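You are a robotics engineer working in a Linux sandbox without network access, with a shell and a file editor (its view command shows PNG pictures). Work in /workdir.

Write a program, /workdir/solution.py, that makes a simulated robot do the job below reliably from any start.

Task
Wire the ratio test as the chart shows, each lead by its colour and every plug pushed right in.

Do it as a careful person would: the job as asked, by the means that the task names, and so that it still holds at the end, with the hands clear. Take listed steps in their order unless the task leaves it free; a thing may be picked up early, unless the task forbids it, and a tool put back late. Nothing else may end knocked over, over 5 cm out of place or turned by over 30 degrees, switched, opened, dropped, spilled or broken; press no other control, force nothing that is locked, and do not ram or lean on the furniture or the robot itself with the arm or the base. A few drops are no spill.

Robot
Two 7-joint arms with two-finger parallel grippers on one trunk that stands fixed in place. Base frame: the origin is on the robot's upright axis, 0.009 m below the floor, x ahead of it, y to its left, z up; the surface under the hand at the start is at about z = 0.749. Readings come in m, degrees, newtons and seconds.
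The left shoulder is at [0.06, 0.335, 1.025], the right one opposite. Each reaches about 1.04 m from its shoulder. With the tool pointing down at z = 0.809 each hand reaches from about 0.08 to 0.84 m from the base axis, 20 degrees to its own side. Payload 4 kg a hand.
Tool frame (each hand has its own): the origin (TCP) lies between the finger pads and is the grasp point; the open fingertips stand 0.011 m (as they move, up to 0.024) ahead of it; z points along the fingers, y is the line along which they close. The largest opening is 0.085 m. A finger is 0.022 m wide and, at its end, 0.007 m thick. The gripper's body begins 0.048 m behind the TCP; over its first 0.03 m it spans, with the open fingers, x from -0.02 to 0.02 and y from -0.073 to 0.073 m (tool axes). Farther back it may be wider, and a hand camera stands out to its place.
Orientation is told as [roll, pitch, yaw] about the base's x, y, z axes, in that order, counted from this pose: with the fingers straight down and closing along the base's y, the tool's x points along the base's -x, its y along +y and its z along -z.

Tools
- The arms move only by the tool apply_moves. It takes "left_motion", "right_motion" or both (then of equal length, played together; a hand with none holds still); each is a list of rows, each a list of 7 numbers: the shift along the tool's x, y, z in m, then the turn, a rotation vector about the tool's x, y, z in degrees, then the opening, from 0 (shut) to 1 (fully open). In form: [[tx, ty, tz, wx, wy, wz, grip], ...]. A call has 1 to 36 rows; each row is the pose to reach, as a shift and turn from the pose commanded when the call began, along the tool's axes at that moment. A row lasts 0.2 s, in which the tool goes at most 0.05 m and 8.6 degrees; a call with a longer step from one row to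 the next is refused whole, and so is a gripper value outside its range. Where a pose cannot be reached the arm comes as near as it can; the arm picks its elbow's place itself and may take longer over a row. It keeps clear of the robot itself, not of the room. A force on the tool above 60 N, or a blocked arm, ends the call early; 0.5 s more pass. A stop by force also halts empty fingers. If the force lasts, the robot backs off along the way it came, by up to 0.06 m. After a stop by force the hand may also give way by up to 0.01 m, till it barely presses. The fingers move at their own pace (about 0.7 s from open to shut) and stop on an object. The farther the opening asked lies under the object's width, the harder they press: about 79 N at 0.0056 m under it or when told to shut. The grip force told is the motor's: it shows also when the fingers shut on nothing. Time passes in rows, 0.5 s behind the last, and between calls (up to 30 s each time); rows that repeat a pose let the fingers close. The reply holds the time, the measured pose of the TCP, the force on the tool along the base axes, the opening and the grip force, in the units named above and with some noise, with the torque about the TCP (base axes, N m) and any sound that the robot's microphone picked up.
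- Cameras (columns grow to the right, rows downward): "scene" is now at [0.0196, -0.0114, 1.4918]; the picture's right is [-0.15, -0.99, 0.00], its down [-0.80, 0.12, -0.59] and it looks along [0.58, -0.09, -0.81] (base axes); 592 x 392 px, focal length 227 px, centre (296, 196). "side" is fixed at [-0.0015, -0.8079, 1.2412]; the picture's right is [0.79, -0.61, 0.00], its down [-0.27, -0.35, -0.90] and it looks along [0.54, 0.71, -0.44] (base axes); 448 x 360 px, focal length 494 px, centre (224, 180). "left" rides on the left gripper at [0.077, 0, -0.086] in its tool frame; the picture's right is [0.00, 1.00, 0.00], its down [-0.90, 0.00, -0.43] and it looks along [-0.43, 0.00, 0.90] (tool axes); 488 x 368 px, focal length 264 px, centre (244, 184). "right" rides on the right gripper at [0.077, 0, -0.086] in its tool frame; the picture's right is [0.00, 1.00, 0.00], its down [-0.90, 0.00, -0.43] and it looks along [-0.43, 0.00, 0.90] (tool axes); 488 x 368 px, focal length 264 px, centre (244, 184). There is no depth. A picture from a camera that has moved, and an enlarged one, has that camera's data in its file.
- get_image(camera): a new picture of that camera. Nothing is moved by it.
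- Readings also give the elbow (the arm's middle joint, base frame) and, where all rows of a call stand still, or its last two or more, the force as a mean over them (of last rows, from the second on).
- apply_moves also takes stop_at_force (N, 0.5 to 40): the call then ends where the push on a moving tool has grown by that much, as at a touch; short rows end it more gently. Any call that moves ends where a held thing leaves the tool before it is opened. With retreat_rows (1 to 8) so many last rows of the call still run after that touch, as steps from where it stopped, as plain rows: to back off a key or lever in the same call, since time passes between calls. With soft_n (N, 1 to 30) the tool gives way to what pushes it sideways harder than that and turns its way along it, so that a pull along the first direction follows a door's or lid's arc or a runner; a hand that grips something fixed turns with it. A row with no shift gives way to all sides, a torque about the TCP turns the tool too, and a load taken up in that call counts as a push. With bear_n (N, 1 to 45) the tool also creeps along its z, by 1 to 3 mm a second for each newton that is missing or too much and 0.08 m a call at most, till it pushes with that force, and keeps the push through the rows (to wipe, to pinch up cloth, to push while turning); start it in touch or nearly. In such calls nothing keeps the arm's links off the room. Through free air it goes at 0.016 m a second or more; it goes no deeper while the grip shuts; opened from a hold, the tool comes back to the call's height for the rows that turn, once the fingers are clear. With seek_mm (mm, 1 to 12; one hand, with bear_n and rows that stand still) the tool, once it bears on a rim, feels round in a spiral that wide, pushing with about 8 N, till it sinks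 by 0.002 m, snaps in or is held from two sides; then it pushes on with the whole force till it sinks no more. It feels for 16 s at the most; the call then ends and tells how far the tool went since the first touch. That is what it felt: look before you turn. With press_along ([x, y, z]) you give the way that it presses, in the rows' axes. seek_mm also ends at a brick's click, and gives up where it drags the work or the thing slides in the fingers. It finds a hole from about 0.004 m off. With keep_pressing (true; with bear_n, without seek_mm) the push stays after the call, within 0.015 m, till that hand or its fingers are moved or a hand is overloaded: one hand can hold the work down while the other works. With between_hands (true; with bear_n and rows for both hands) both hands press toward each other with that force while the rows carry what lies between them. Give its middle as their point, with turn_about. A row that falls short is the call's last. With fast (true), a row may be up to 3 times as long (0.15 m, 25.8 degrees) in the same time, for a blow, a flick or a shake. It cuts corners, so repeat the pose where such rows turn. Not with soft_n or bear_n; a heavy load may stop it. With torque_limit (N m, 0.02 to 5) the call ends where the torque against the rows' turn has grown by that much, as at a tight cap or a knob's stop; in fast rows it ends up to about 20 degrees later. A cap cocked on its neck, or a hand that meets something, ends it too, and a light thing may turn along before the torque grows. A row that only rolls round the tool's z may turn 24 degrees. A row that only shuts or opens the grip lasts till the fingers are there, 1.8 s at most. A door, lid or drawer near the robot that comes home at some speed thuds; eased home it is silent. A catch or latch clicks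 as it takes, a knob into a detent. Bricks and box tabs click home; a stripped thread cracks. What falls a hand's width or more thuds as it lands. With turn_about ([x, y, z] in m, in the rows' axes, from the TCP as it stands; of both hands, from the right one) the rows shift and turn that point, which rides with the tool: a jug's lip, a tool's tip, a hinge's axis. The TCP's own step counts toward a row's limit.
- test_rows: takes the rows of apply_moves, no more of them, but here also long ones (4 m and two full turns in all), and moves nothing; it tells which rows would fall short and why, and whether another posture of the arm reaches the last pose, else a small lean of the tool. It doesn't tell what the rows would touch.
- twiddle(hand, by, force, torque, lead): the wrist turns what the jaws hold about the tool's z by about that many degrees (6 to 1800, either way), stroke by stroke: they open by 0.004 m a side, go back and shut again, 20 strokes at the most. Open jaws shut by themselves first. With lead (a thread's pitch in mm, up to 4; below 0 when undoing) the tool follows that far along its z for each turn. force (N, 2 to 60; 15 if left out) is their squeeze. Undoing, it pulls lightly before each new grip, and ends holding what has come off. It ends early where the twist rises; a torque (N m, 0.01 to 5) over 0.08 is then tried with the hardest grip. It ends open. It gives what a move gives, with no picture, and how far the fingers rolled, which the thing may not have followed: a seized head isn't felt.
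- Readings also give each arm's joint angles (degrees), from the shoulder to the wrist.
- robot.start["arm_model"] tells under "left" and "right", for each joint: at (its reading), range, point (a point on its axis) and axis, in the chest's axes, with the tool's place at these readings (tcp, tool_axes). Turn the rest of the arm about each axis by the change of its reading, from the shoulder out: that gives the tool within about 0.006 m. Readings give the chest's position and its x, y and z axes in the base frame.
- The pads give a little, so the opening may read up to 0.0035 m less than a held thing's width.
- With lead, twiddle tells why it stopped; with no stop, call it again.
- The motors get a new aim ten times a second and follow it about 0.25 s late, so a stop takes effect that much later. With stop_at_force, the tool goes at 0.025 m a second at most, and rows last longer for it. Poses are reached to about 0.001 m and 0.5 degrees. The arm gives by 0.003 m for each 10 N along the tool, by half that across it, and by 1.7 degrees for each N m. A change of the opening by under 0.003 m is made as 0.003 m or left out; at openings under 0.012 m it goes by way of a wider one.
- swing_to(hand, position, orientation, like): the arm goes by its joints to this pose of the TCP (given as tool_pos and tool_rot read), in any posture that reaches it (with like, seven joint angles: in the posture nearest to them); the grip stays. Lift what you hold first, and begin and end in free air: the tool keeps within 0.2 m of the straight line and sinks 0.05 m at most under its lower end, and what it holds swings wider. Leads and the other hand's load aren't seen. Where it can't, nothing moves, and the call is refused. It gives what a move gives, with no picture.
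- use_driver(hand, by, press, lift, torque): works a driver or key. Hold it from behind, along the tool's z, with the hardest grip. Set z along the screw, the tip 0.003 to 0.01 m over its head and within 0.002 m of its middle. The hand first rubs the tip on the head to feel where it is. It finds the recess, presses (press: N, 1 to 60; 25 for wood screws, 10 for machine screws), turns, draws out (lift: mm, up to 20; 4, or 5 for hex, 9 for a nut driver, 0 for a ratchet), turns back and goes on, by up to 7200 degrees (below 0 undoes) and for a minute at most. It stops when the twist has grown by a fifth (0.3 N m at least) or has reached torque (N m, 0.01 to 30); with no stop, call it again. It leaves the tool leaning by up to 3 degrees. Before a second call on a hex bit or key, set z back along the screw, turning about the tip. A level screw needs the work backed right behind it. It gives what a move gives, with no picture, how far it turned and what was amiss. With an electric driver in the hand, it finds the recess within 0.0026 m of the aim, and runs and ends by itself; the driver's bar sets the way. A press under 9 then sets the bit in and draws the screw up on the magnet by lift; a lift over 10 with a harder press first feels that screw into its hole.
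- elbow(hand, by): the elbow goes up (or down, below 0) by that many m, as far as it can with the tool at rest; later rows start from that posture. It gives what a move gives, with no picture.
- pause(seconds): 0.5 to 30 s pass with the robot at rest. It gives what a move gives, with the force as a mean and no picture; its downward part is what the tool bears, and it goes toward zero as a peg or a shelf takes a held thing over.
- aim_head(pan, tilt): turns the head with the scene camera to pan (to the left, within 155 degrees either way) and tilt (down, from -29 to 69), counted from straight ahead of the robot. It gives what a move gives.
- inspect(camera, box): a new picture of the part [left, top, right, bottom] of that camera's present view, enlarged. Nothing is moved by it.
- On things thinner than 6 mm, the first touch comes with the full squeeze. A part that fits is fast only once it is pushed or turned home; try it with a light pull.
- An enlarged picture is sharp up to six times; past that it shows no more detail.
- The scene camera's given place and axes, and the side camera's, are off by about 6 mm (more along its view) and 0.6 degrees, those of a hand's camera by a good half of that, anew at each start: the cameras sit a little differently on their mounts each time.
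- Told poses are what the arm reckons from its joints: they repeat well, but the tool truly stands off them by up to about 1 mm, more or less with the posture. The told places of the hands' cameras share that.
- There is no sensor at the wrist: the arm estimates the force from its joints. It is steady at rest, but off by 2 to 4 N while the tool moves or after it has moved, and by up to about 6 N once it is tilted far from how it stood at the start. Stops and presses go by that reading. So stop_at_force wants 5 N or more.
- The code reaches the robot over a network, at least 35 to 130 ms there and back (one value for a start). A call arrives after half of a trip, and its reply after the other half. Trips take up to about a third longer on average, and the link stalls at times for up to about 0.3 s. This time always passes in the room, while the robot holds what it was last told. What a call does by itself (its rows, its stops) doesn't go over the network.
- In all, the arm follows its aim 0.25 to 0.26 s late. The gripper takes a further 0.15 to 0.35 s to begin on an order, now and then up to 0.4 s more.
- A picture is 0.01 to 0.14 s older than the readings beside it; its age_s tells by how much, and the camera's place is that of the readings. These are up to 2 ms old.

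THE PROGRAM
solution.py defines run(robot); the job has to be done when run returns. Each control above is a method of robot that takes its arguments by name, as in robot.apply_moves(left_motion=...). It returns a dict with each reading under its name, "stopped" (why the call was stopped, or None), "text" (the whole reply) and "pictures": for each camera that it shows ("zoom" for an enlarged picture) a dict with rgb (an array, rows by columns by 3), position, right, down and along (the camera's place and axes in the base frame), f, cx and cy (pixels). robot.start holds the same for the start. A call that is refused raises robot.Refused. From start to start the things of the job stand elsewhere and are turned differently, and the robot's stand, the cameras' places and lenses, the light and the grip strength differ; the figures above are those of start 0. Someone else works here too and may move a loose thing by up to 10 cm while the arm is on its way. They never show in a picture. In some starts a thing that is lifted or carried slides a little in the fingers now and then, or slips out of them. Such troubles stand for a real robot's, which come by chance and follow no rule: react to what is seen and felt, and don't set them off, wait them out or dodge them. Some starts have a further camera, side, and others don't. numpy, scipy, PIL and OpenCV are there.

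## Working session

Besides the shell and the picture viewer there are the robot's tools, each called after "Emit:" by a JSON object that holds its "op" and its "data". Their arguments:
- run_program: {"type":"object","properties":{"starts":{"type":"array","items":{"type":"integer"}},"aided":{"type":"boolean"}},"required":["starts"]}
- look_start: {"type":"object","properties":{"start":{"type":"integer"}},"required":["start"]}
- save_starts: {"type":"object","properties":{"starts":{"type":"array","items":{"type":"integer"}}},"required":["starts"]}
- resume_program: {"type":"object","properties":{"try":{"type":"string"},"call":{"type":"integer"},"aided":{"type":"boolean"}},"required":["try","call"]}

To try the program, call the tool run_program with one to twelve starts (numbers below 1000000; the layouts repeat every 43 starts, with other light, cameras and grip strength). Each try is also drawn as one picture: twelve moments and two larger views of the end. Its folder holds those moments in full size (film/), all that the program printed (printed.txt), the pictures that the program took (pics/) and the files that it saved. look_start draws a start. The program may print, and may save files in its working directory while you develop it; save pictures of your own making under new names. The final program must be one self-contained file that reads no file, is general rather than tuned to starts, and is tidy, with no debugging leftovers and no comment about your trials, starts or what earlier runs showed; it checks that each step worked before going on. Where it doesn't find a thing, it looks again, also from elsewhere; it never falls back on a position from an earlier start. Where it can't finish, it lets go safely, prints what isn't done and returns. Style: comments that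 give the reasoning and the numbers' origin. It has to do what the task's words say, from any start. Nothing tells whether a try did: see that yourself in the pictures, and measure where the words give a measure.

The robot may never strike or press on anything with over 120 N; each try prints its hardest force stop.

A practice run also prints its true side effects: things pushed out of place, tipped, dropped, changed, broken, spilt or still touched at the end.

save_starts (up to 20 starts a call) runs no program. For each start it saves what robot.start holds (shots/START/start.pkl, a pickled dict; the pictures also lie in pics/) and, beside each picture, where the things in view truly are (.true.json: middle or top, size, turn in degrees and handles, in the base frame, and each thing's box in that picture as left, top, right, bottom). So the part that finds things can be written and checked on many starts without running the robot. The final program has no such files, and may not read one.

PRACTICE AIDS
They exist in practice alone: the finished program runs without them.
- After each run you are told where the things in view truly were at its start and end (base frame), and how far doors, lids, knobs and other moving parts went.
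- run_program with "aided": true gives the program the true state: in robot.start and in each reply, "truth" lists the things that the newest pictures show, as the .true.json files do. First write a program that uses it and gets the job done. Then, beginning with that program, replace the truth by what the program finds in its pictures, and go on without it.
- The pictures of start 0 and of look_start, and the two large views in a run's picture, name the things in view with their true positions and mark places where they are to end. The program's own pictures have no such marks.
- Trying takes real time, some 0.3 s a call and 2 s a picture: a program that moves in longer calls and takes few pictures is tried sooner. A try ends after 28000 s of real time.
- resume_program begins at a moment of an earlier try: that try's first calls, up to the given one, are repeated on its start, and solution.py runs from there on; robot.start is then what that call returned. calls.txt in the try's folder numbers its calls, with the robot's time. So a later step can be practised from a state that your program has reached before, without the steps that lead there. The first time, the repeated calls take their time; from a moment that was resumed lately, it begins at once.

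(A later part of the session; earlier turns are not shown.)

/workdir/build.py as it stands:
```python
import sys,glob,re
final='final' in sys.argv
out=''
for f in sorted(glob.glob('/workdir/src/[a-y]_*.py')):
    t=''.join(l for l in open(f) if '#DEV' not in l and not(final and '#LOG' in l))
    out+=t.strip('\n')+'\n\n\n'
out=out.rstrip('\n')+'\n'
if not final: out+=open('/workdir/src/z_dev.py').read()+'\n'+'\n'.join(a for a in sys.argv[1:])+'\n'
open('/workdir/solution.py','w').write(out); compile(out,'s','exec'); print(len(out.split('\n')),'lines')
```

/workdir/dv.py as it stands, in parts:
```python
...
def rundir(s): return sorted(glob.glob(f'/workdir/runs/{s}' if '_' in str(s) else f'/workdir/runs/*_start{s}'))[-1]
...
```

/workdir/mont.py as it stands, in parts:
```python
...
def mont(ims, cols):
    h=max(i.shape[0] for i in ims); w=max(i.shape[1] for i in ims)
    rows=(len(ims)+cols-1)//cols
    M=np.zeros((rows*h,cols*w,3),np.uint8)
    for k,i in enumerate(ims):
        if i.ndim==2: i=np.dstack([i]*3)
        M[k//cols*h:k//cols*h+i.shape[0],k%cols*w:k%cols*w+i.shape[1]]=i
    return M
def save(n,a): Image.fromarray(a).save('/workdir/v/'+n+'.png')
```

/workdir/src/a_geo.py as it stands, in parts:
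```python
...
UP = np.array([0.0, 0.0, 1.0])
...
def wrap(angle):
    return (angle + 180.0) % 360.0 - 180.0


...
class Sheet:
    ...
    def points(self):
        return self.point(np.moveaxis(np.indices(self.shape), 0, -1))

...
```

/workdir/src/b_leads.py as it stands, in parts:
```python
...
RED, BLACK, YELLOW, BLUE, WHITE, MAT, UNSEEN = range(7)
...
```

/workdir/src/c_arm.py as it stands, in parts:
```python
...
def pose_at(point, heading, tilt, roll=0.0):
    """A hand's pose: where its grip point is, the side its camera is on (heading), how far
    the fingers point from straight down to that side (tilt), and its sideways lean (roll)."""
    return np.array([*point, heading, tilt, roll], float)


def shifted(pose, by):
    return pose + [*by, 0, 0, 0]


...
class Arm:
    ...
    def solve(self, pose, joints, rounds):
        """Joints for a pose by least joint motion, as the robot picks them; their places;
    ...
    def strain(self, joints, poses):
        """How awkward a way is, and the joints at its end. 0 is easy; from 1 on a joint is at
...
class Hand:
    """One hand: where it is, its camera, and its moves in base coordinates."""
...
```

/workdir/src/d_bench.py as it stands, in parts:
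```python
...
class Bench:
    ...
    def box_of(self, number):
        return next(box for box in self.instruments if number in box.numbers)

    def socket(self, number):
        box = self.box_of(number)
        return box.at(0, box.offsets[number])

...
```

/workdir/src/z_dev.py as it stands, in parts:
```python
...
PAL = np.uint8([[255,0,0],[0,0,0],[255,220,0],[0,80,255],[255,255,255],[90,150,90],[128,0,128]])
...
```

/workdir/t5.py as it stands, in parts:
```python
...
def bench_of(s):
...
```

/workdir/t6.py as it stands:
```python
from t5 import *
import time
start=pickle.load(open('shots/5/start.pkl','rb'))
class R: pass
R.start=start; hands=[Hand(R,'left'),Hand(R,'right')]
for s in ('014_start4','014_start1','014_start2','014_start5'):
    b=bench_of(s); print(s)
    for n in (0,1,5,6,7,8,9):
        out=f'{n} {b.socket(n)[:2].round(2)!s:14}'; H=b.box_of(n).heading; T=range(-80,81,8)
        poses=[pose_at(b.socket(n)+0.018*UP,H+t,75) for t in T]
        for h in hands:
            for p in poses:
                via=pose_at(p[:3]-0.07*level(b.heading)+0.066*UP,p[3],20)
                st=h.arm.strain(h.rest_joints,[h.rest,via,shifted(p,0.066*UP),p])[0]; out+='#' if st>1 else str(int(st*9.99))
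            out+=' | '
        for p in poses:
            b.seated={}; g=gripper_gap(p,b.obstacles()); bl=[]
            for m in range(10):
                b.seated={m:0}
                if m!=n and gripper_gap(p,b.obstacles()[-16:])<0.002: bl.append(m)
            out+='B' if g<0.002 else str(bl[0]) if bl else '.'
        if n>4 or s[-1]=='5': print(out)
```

View /workdir/start0/pics/000_scene.png

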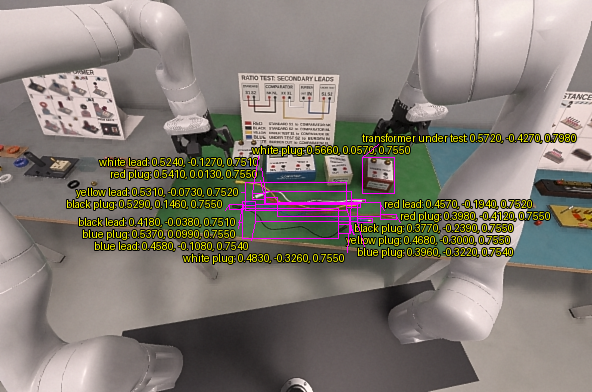

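```bash
cd /workdir && python3 build.py && cat dv.py | head -40 && python3 sm.py 5:0:30 && python3 t6.py
```

```text
1297 lines
import sys,glob,re,builtins; sys.path.insert(0,'/workdir/src')
from mont import *
np.set_printoptions(suppress=True,linewidth=200)
builtins.log=print; builtins.dump=builtins.mark=builtins.spy=lambda *a:None
PAL=np.uint8([[255,0,0],[0,0,0],[255,220,0],[0,80,255],[255,255,255],[90,150,90],[128,0,128]])
def rundir(s): return sorted(glob.glob(f'/workdir/runs/{s}' if '_' in str(s) else f'/workdir/runs/*_start{s}'))[-1]
def pics(s):
    out=[None]
    with open(rundir(s)+'/pics.pkl','rb') as f:
        while True:
            try: d=pickle.load(f)
            except EOFError: return out
            d['rgb']=cv2.imdecode(d['rgb'],1); out.append(d)
def marked(s):
    P=pics(s)
    for l in open(rundir(s)+'/log.txt'):
        m=re.match(r'\[\d+\|(\d+)\] MARK (.*)',l)
        if m:
            for u,v in eval(m[2]): cv2.drawMarker(P[int(m[1])]['rgb'],(round(u),round(v)),(0,255,255),0,9,1)
    for i,p in enumerate(P):
        if p: cv2.putText(p['rgb'],f'{s}:{i}',(5,22),0,0.7,(255,255,0),2)
    return P
if __name__=='__main__':
    # dv.py cols scale start:sel start:sel ...   sel = list of numbers | head | pin | wide [+slice]
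    ims=[]
    for a in sys.argv[3:]:
        s,sel=a.split(':',1); P=marked(s)
        m=re.match(r'(head|pin|wide|all)(.*)',sel)
        if m:
            k=m[1]; I=[i for i,p in enumerate(P) if p and (k=='all' or (k=='head')==(p['camera']=='scene') and (k=='head' or (p['f']>1000)==(k=='pin')))]
            I=eval('I'+m[2])
        else: I=eval('['+sel+']')
        for i in I:
            im=P[i]['rgb']
            if m and m[1]=='pin': im=im[:,134:354]
            ims.append(cv2.resize(im,None,fx=float(sys.argv[2]),fy=float(sys.argv[2]),interpolation=cv2.INTER_AREA))
    save('a',mont(ims,int(sys.argv[1])))
== 014_start5 24
0 46|23 red 2 1.0 r [0.38 -0.33 0.75 85.67 -15 0] [23 50.] 1.1 n[0 0] 0 0.86 t0.2/128 h[0,2,-2] h[0,2,-3] sunk 4.8 home 17.2!
1 77|31 blue 7 1.0 l [0.42 0.2 0.75 -85.83 -15 0] [-53 50.] 1.2 n[0 -0] -2 0.84 t0.1/124 h[0,2,1] h[1,3,0] sunk 5.0 home 17.3!
2 109|39 blue 9 -3.0 l [0.37 -0.23 0.75 49.83 -15 0] [-13 20.] 1.2 n[0 0] -2 0.78 t0.4/128 !!the left hand didn't get whe !!the left hand didn't get whe
3 125|44 blue 9 -2.5 r [0.4 -0.31 0.75 48.83 -15 0] [59 50.] 1.6 n[0 -1] 2 0.83 t0.1/12 h[4,3,-2] h[3,3,-2] sunk 5.3 home 17.3!
4 158|52 yellow 4 1.2 r [0.45 0.12 0.75 -84 -15 0] [-25 20.] 0.9 n[0 0] -1 0.89 t0.2/128 h[-2,3,-4] h[0,4,-4] sunk 4.9 home 16.9!
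5 187|60 white 5 1.5 l [0.5 0.17 0.75 -95.17 -15 0] [-37 50.] 1.0 n[1 -0] -1 0.83 t0.4/128 h[-1,3,-2] h[0,4,-2] sunk 5.0 home 16.0!
6 221|68 white 6 -3.0 r [0.47 -0.23 0.75 88.33 -15 0] [-5 50.] 12.1 n[0 -0] 2 0.84 t0.1/128 lay [-0.02 0. 0. 0. ]
7 237|73 white 6 -2.5 r [0.45 -0.23 0.75 74.67 -15 0] [-5 20.] 11.5 n[-1 -0] 7 0.85 t0.3/124 lay [-0.02 0. 0. 0. ]
8 254|78 white 6 -2.0 r [0.44 -0.23 0.75 57.33 -15 0] [-5 50.] 12.1 n[-2 -0] 9 0.85 t0.2/12 lay [ 0. -0.02 0. 0. ]
9 270|83 white 6 -1.5 r [0.44 -0.25 0.75 48 -15 0] [-5 20.] 11.9 n[-2 0] 9 0.85 t0.3/12 lay [-0.02 0. 0. 0. ]
10 286|88 black 3 2.9 l [0.31 -0.23 0.75 52.5 -15 0] [-13 20.] 0.8 n[2 0] 0 0.75 t0.3/128 h[-1,3,-2] h[3,5,-2] sunk 4.8 home 16.8!
11 317|96 black 1 -3.0 r [0.36 0.16 0.75 -27.5 -15 0] [-17 20.] 0.6 !!it isn't where it seemed to 
12 325|101 black 1 4.1 r [0.21 -0.46 0.75 77.83 0 0] [-29 20.] 38.7 !!it isn't where it seemed to 
13 333|106 white None 5.0 r [0.48 -0.2 0.75 30.75 0 0] None 0.3 !!it isn't where it seemed to 
14 341|111 yellow 8 5.2 l [0.46 -0.35 0.75 64.5 0 -20] [-1 20.] 1.5 !!the left hand didn't get whe
15 348|115 yellow 8 0.5 r [0.5 -0.23 0.75 -143.17 -15 4] [35 20.] 1.7 !!it isn't where it seemed to 
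16 357|120 white None 8.1 r [0.46 -0.22 0.75 30.3 0 0] None 0.3 n[-5 6] 9 1.0 t0.1/024 lay [-0.04 0.14 0. 0. ]
17 373|125 white 6 -0.0 l [0.38 -0.1 0.75 28.5 -15 0] [-17 50.] 0.3 n[-1 -0] 0 0.85 t0.4/128 h[-1,3,-2] h[-1,3,-2] sunk 4.8 home 17.2!
18 407|133 yellow 8 2.8 l [0.48 -0.25 0.75 49 -15 -8] [-37 50.] 2.1 !!the left hand didn't get whe
19 414|137 black None 8.4 l [0.28 0.12 0.75 -96.38 0 0] None 0.9 !!it isn't where it seemed to 
20 422|142 black None 9.5 l [0.39 0.14 0.75 -16.4 0 0] None 0.2 n[-2 2] -2 1.0 t0.1/024 lay [0. 0. 0. 0.]
21 438|147 black None 10.1 l [0.42 0.13 0.75 0.23 0 0] None 0.2 n[-2 1] -1 1.0 t0.3/032 lay [0. 0. 0. 0.]
22 454|152 black None 10.7 l [0.44 0.13 0.75 -1.51 0 0] None 0.2 n[-2 1] 1 1.0 t0.0/032 lay [0. 0. 0. 0.]
23 471|157 yellow 8 11.2 r [0.47 -0.33 0.75 77.83 0 -24] [35 50.] 13.9 !!it isn't where it seemed to 
014_start4
5 [ 0.64 -0.1 ] 00021001#####73003### | ####5000009#####30111 | BB2B3...........66BBB
6 [ 0.59 -0.19] 131002####996416##### | #6000005########73221 | B55.............77BBB
7 [ 0.58 -0.23] 23100######8634###### | 8200004#########74210 | B6666...........BBBBB
8 [ 0.57 -0.35] ##865################ | 000004#########985200 | BBBB77..........99999
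9 [ 0.56 -0.39] ##################### | 000039###########3100 | BBBB8................
014_start1
5 [ 0.58 -0.03] 0021101######531001## | ####3000029######4111 | BB2B3..............6B
6 [ 0.58 -0.14] 21019####986312###### | 6000006#######9622110 | BB5B...........7BBBBB
7 [ 0.58 -0.18] 2002######8531####### | 200004########9532100 | BBB666.........BBBBBB
8 [ 0.59 -0.29] 54112#####97######### | 3000018########844210 | BBBBB77.........99999
9 [ 0.58 -0.33] #9656################ | 000005#########763100 | BBBB7................
014_start2
5 [ 0.63 -0.13] 0221005####96300##### | ##6000005######411211 | BB223.............BBB
6 [ 0.62 -0.25] 232106#####747####### | 91000019######9623210 | BBB55...........BBBBB
7 [ 0.61 -0.29] 74211#####97######### | 3000006#######9633210 | BBB66.........BBBBBBB
8 [ 0.57 -0.39] ##################### | 00006##########931000 | BB7.............99999
9 [ 0.56 -0.43] ##################### | 0003###########710000 | BB888................
014_start5
0 [0.61 0.2 ]   000123368######700000 | ########74469#####001 | ...............111BBB
1 [0.61 0.16]   000122369######300001 | #######402579####4001 | 000000...........2BBB
5 [ 0.56 -0.09] 011000######753103### | ###300004########6321 | BB2B3...............6
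6 [ 0.59 -0.2 ] 132102######7425##### | #7100004########74221 | BBBBBB55........BBBBB
7 [ 0.58 -0.24] 23100######9645###### | 93000039########84311 | BBBBBBB......BBBBBBBB
8 [ 0.53 -0.34] 32######9############ | 004#############70000 | 7..............999999
9 [ 0.53 -0.38] ##################### | 027#############20000 | 888888...............
```

```bash
cd /workdir && cat > t7.py <<'E'
from t5 import *
start=pickle.load(open('shots/5/start.pkl','rb'))
class R: pass
R.start=start; hands=[Hand(R,'left'),Hand(R,'right')]
if __name__=='__main__':
  a=hands[1].arm; print(np.degrees(a.limits).T, np.linalg.norm(np.diff(np.vstack([a.points,a.tcp]),axis=0),axis=1).round(3)); print(a.points[:2], np.degrees(hands[1].rest_joints).round())
  rng=np.random.default_rng(0)
  seeds=[np.radians([j1,40,j3,100,j5,j6,j7]) for j1,j3 in((-60,60),(0,0),(60,-60),(-90,30),(30,30)) for j5,j6,j7 in((90,70,90),(-90,70,-90),(90,70,-90),(-90,70,90),(0,-60,0))]
  for s in ('014_start4','014_start5'):
    b=bench_of(s); print(s)
    for n in (0,5,6,7,8,9):
        out=f'{n} {b.socket(n)[:2].round(2)!s:14}'; H=b.box_of(n).heading; T=range(-80,81,8)
        poses=[pose_at(b.socket(n)+0.018*UP,H+t,75) for t in T]
        for h in hands:
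            for p in poses:
                st=9
                for sd in seeds:
                    j=h.arm.solve(p,sd,25)[0]; j=np.radians(wrap(np.degrees(j)))
                    st=min(st,h.arm.strain(j,[p,shifted(p,0.06*UP)])[0])
                    if st<.1: break
                out+='#' if st>1 else str(int(st*9.99))
            out+=' | '
        print(out)
E
python3 t7.py; grep -n "mv" runs/014_start5/log.txt | sed -n '3,22p' | cut -c1-170 | awk 'NR>8'
```

```text
[[-175. -126. -175.    2. -175. -117. -175.]
 [ 175.  126.  175.  145.  175.  117.  175.]] [0.129 0.211 0.21  0.208 0.106 0.167 0.142]
[[ 0.0599 -0.33    0.8965]
 [ 0.0562 -0.3339  1.0249]] [-43.  12.   1.  90.  -4.  69.  25.]
014_start4
0 [0.73 0.17]   800000000000000000003 | ##########10000000000 | 
5 [ 0.64 -0.1 ] 000000000000000002### | ####30000000001220000 | 
6 [ 0.59 -0.19] 0000000000000004##### | #000000000269###73000 | 
7 [ 0.58 -0.23] 000000000000002###### | 20000000016#####72000 | 
8 [ 0.57 -0.35] 0000000000001######## | 0000000038#####940000 | 
9 [ 0.56 -0.39] 000000000001######### | 000000027######730000 | 
014_start5
0 [0.61 0.2 ]   000000268986200000000 | ########2000000000000 | 
5 [ 0.56 -0.09] 000000000000000002### | ##3000000000489#96300 | 
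6 [ 0.59 -0.2 ] 0000000000000004##### | #100000000159###73000 | 
7 [ 0.58 -0.24] 000000000000002###### | 400000000159####83000 | 
8 [ 0.53 -0.34] 00000000057########## | 0000038#######8300000 | 
9 [ 0.53 -0.38] 00000000369########## | 000006#######95000000 | 
14:[26|11]   mv r 1 [  0.536  -0.259   0.921 -56.631  25.      0.   ] err [-0.2  1.2  0.6 -0.1  0.3  0.2] F [-0.2  0.1 -0.9] 0.0852 [ 44  27  27 100  17  50 -87]   56.9
15:[28|12]   mv r 8 [ 0.505 -0.201  0.911 -6.631 40.     0.   ] err [ 0.1  0.2 -0.1  0.4 -0.3  0.3] F [-2.9 -0.1 -0.6] 0.0852 [ 80  24  62 134  64  -1 -97]   59.3
16:[29|12]   mv r 1 [ 0.505 -0.201  0.911 -6.631 40.     0.   ] err [ 0.5 -0.3  0.1 -0.3  0.3 -0.2] F [-2.1 -1.3 -0.8] 0.0852 [ 82  25  64 134  63  -1 -98]   60.1
17:[31|13]   mv r 5 [ 0.514 -0.02   0.911  3.369 40.     0.   ] err [-0.6  0.1 -0.8 -0.1  0.  -0.3] F [-1.5 -0.3  0.6] 0.0852 [ 74  28  31 115  51  18 -91]   61.8
18:[32|13]   mv r 1 [ 0.514 -0.02   0.911  3.369 40.     0.   ] err [ 0.6 -0.3  0.5 -0.2  0.1  0.2] F [-1.7 -0.1  0. ] 0.0852 [ 74  28  32 115  51  17 -92]   62.5
19:[34|14]   mv r 7 [ 0.543 -0.101  0.919 48.369 30.     0.   ] err [0.4 0.2 0.3 0.3 0.3 0.3] F [-0.1  0.4  0.4] 0.0852 [-24  34 -58 109  36  26  -3]   65.0
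20:[35|14]   mv r 1 [ 0.543 -0.101  0.919 48.369 30.     0.   ] err [-0.6  0.2 -0.2  0.2 -0.2  0. ] F [-1.2  0.7  0.8] 0.0852 [-23  34 -58 109  37  26  -3]   65.8
21:[37|15]   mv r 15 [  0.4   -0.62   1.05 -20.    10.     0.  ] err [-1.1 -0.3  0.6 -0.  -0.1  0.3] F [ 0.3 -0.3 -1.8] 0.0852 [-87  22 -62  88  18  72   5]   69.5
38:[47|23]   mv r 19 [ 0.383 -0.357  0.832 85.667 10.     0.   ] err [-0.2  0.1  0.2 -0.2 -0.1  0. ] F [-1.6  0.6  0.7] 0.0164 [-29  23 -18 124  -5  36 101]   80.3
40:[49|24]   mv r 6 [  0.385  -0.332   0.784  85.833 -15.      0.   ] err [ 0.5  0.  -0.6  0.3  0.2  0. ] F [-1.5  0.3 -1.2] 0.0164 [ 16  30   3 126  25  31  51]   82.3
41:[50|24]   mv r 4 [  0.385  -0.332   0.767  85.833 -15.      0.   ] err [ 0.1 -0.2  0.6 -0.2 -0.2  0. ] F [-1.4  0.1 -1.8] 0.0164 [ 17  33   4 126  26  28  48]   83.6
42:[51|24]   mv r 1 [  0.385  -0.332   0.766  85.833 -15.      0.   ] err [-0.1  0.   0.   0.3  0.2  0. ] F [-0.7  0.6 -1.5] 0.0164 [ 17  33   4 126  26  28  49]   84.5
```

```bash
cd /workdir && grep -B1 "swing" runs/014_start5/log.txt | grep -v '^--' | sed -E 's/err \[[^]]*\] F \[[^]]*\]//' | cut -c1-150 | head -12; grep -i swing runs/014_start5/calls.txt | head -2 | cut -c1-400; ls shots | tr '\n' ' '; python3 - <<'E'
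import json,glob
f=sorted(glob.glob('/workdir/shots/5/pics/*scene*.true.json'))[0]
d=json.load(open(f)); d=d if isinstance(d,list) else d.get('things',d)
for t in d: print({k:v for k,v in t.items() if k!='box'})
E
```

```text
[1|0]   swing left [-42.2  11.7   1.5  89.9  -4.5  69.3  25.1] 6.7
[2|0]   swing right [-43.1  11.8   0.6  89.7  -4.4  69.5  24.9] 13.4
[23|11]   mv l 19 [ 0.4   0.62  1.05 20.   10.    0.  ]  0.0852 [ -10   13   43   91  165  -71 -145]   38.8
[24|11]   swing left [-42.5  11.8   1.2  89.7  -4.4  69.4  25. ] 51.8
[37|15]   mv r 15 [  0.4   -0.62   1.05 -20.    10.     0.  ]  0.0852 [-87  22 -62  88  18  72   5]   69.5
[38|15]   swing right [-42.2  11.7   1.8  89.7  -4.7  69.5  25.3] 73.0
[72|27]   mv r 7 [ 0.473  0.057  0.962 23.028 50.     0.   ]  0.02 [ 46  21 -14 121 -79 -31  56]   116.9
[73|27]   swing right [-40.3  11.6   3.9  90.   -5.1  69.2  25.9] 123.4
[104|35]   mv l 7 [  0.46   -0.225   0.962 -52.516  50.      0.   ]  0.02 [ 54  29  -1 104 -29  -4  27]   167.2
[105|35]   swing left [-41.4  11.8   2.8  89.8  -5.1  69.4  25.7] 173.0
[120|40]   mv l 2 [ 0.413 -0.296  0.962 17.058  2.4   -0.999]  0.02 [ 61  74 -32   1  34 103 -78]   195.3
[121|40]   swing left [-43.1  11.6   0.7  89.9  -4.6  69.3  25.1] 202.0
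1 6.7 s swing_to
2 13.4 s swing_to
0 1 10 11 12 13 14 15 16 17 18 19 2 20 21 22 23 24 25 26 27 28 29 3 4 5 6 7 8 9 {'name': 'red lead', 'centre': [0.398, -0.112, 0.745], 'corners': [[0.387, -0.31, 0.748], [0.387, -0.31, 0.748], [0.414, 0.085, 0.748], [0.414, 0.085, 0.748]], 'top_z': 0.748}
{'name': 'red plug', 'centre': [0.416, 0.113, 0.748], 'size': [0.013, 0.013, 0.059], 'yaw': -3.0, 'tilt': 90, 'foot_top_z': [0.741, 0.754]}
{'name': 'red plug', 'centre': [0.385, -0.337, 0.748], 'size': [0.013, 0.013, 0.059], 'yaw': -5.0, 'tilt': 90, 'foot_top_z': [0.741, 0.755]}
{'name': 'black lead', 'centre': [0.334, -0.034, 0.744], 'corners': [[0.32, -0.21, 0.748], [0.32, -0.21, 0.748], [0.326, 0.146, 0.748], [0.319, 0.139, 0.747]], 'top_z': 0.748}
{'name': 'black plug', 'centre': [0.346, 0.165, 0.748], 'size': [0.013, 0.013, 0.059], 'yaw': -47.0, 'tilt': 90, 'foot_top_z': [0.741, 0.755]}
{'name': 'black plug', 'centre': [0.303, -0.232, 0.748], 'size': [0.013, 0.013, 0.059], 'yaw': -38.0, 'tilt': 90, 'foot_top_z': [0.741, 0.754]}
{'name': 'yellow lead', 'centre': [0.456, -0.125, 0.744], 'corners': [[0.456, -0.337, 0.748], [0.456, -0.337, 0.748], [0.457, 0.094, 0.748], [0.457, 0.094, 0.748]], 'top_z': 0.748}
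{'name': 'yellow plug', 'centre': [0.454, 0.121, 0.748], 'size': [0.013, 0.013, 0.059], 'yaw': -174.0, 'tilt': 90, 'foot_top_z': [0.741, 0.754]}
{'name': 'yellow plug', 'centre': [0.451, -0.364, 0.748], 'size': [0.013, 0.013, 0.059], 'yaw': -11.0, 'tilt': 90, 'foot_top_z': [0.74, 0.755]}
{'name': 'blue lead', 'centre': [0.388, -0.015, 0.745], 'corners': [[0.37, -0.211, 0.748], [0.37, -0.211, 0.748], [0.412, 0.18, 0.748], [0.412, 0.18, 0.748]], 'top_z': 0.748}
{'name': 'blue plug', 'centre': [0.418, 0.207, 0.748], 'size': [0.013, 0.013, 0.059], 'yaw': -12.0, 'tilt': 90, 'foot_top_z': [0.74, 0.755]}
{'name': 'blue plug', 'centre': [0.368, -0.239, 0.748], 'size': [0.013, 0.013, 0.059], 'yaw': 174.0, 'tilt': 90, 'foot_top_z': [0.741, 0.754]}
{'name': 'white lead', 'centre': [0.484, -0.034, 0.744], 'corners': [[0.465, -0.213, 0.748], [0.465, -0.213, 0.748], [0.502, 0.145, 0.748], [0.502, 0.145, 0.748]], 'top_z': 0.748}
{'name': 'white plug', 'centre': [0.505, 0.172, 0.748], 'size': [0.013, 0.013, 0.059], 'yaw': -6.0, 'tilt': 90, 'foot_top_z': [0.741, 0.754]}
{'name': 'white plug', 'centre': [0.462, -0.241, 0.748], 'size': [0.013, 0.013, 0.059], 'yaw': -6.0, 'tilt': 90, 'foot_top_z': [0.741, 0.754]}
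{'name': 'transformer under test', 'centre': [0.556, -0.363, 0.793], 'size': [0.11, 0.12, 0.104], 'yaw': -91.0, 'tilt': 0, 'foot_top_z': [0.741, 0.845]}
```

```bash
cd /workdir && cat > t8.py <<'E'
from t5 import *
ims=[]
for s in sys.argv[1:]:
    f=sorted(glob.glob(rundir(s)+'/d*_map.png'))[0]; im=cv2.imread(f)[...,::-1]
    m=np.argmin(np.abs(im[:,:,None].astype(int)-PAL).sum(-1),-1); out=[]
    for c in range(5):
        own=m==c; own[400:]=0; own[:,:130]=0; own[:,-130:]=0
        grown=ndimage.binary_dilation(own,iterations=2,mask=own|(m==MAT))
        p=np.bincount(ndimage.label(grown)[0][own]); out.append(sorted(p[p>40].tolist())[::-1])
    print(s,out); ims.append(np.ascontiguousarray(im[110:430,160:890]))
save('a',mont(ims,2))
E
python3 t8.py 014_start5 014_start1 014_start2 014_start4
```

```text
014_start5 [[2064, 1122], [2553, 1573, 377], [4491, 52, 48, 47, 45, 45], [1932, 1168], [2842, 255, 96]]
014_start1 [[3440, 1072, 544, 56], [7160, 975, 900, 557, 323], [1900, 1635, 375], [1594, 1322, 633], [1488, 1237, 323]]
014_start2 [[3254], [2553], [1726, 1610, 507, 170, 104, 71, 68, 56, 54, 50], [3249], [2812]]
014_start4 [[3283], [1383, 394, 138], [4631], [3912], [3085, 195, 42]]
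```

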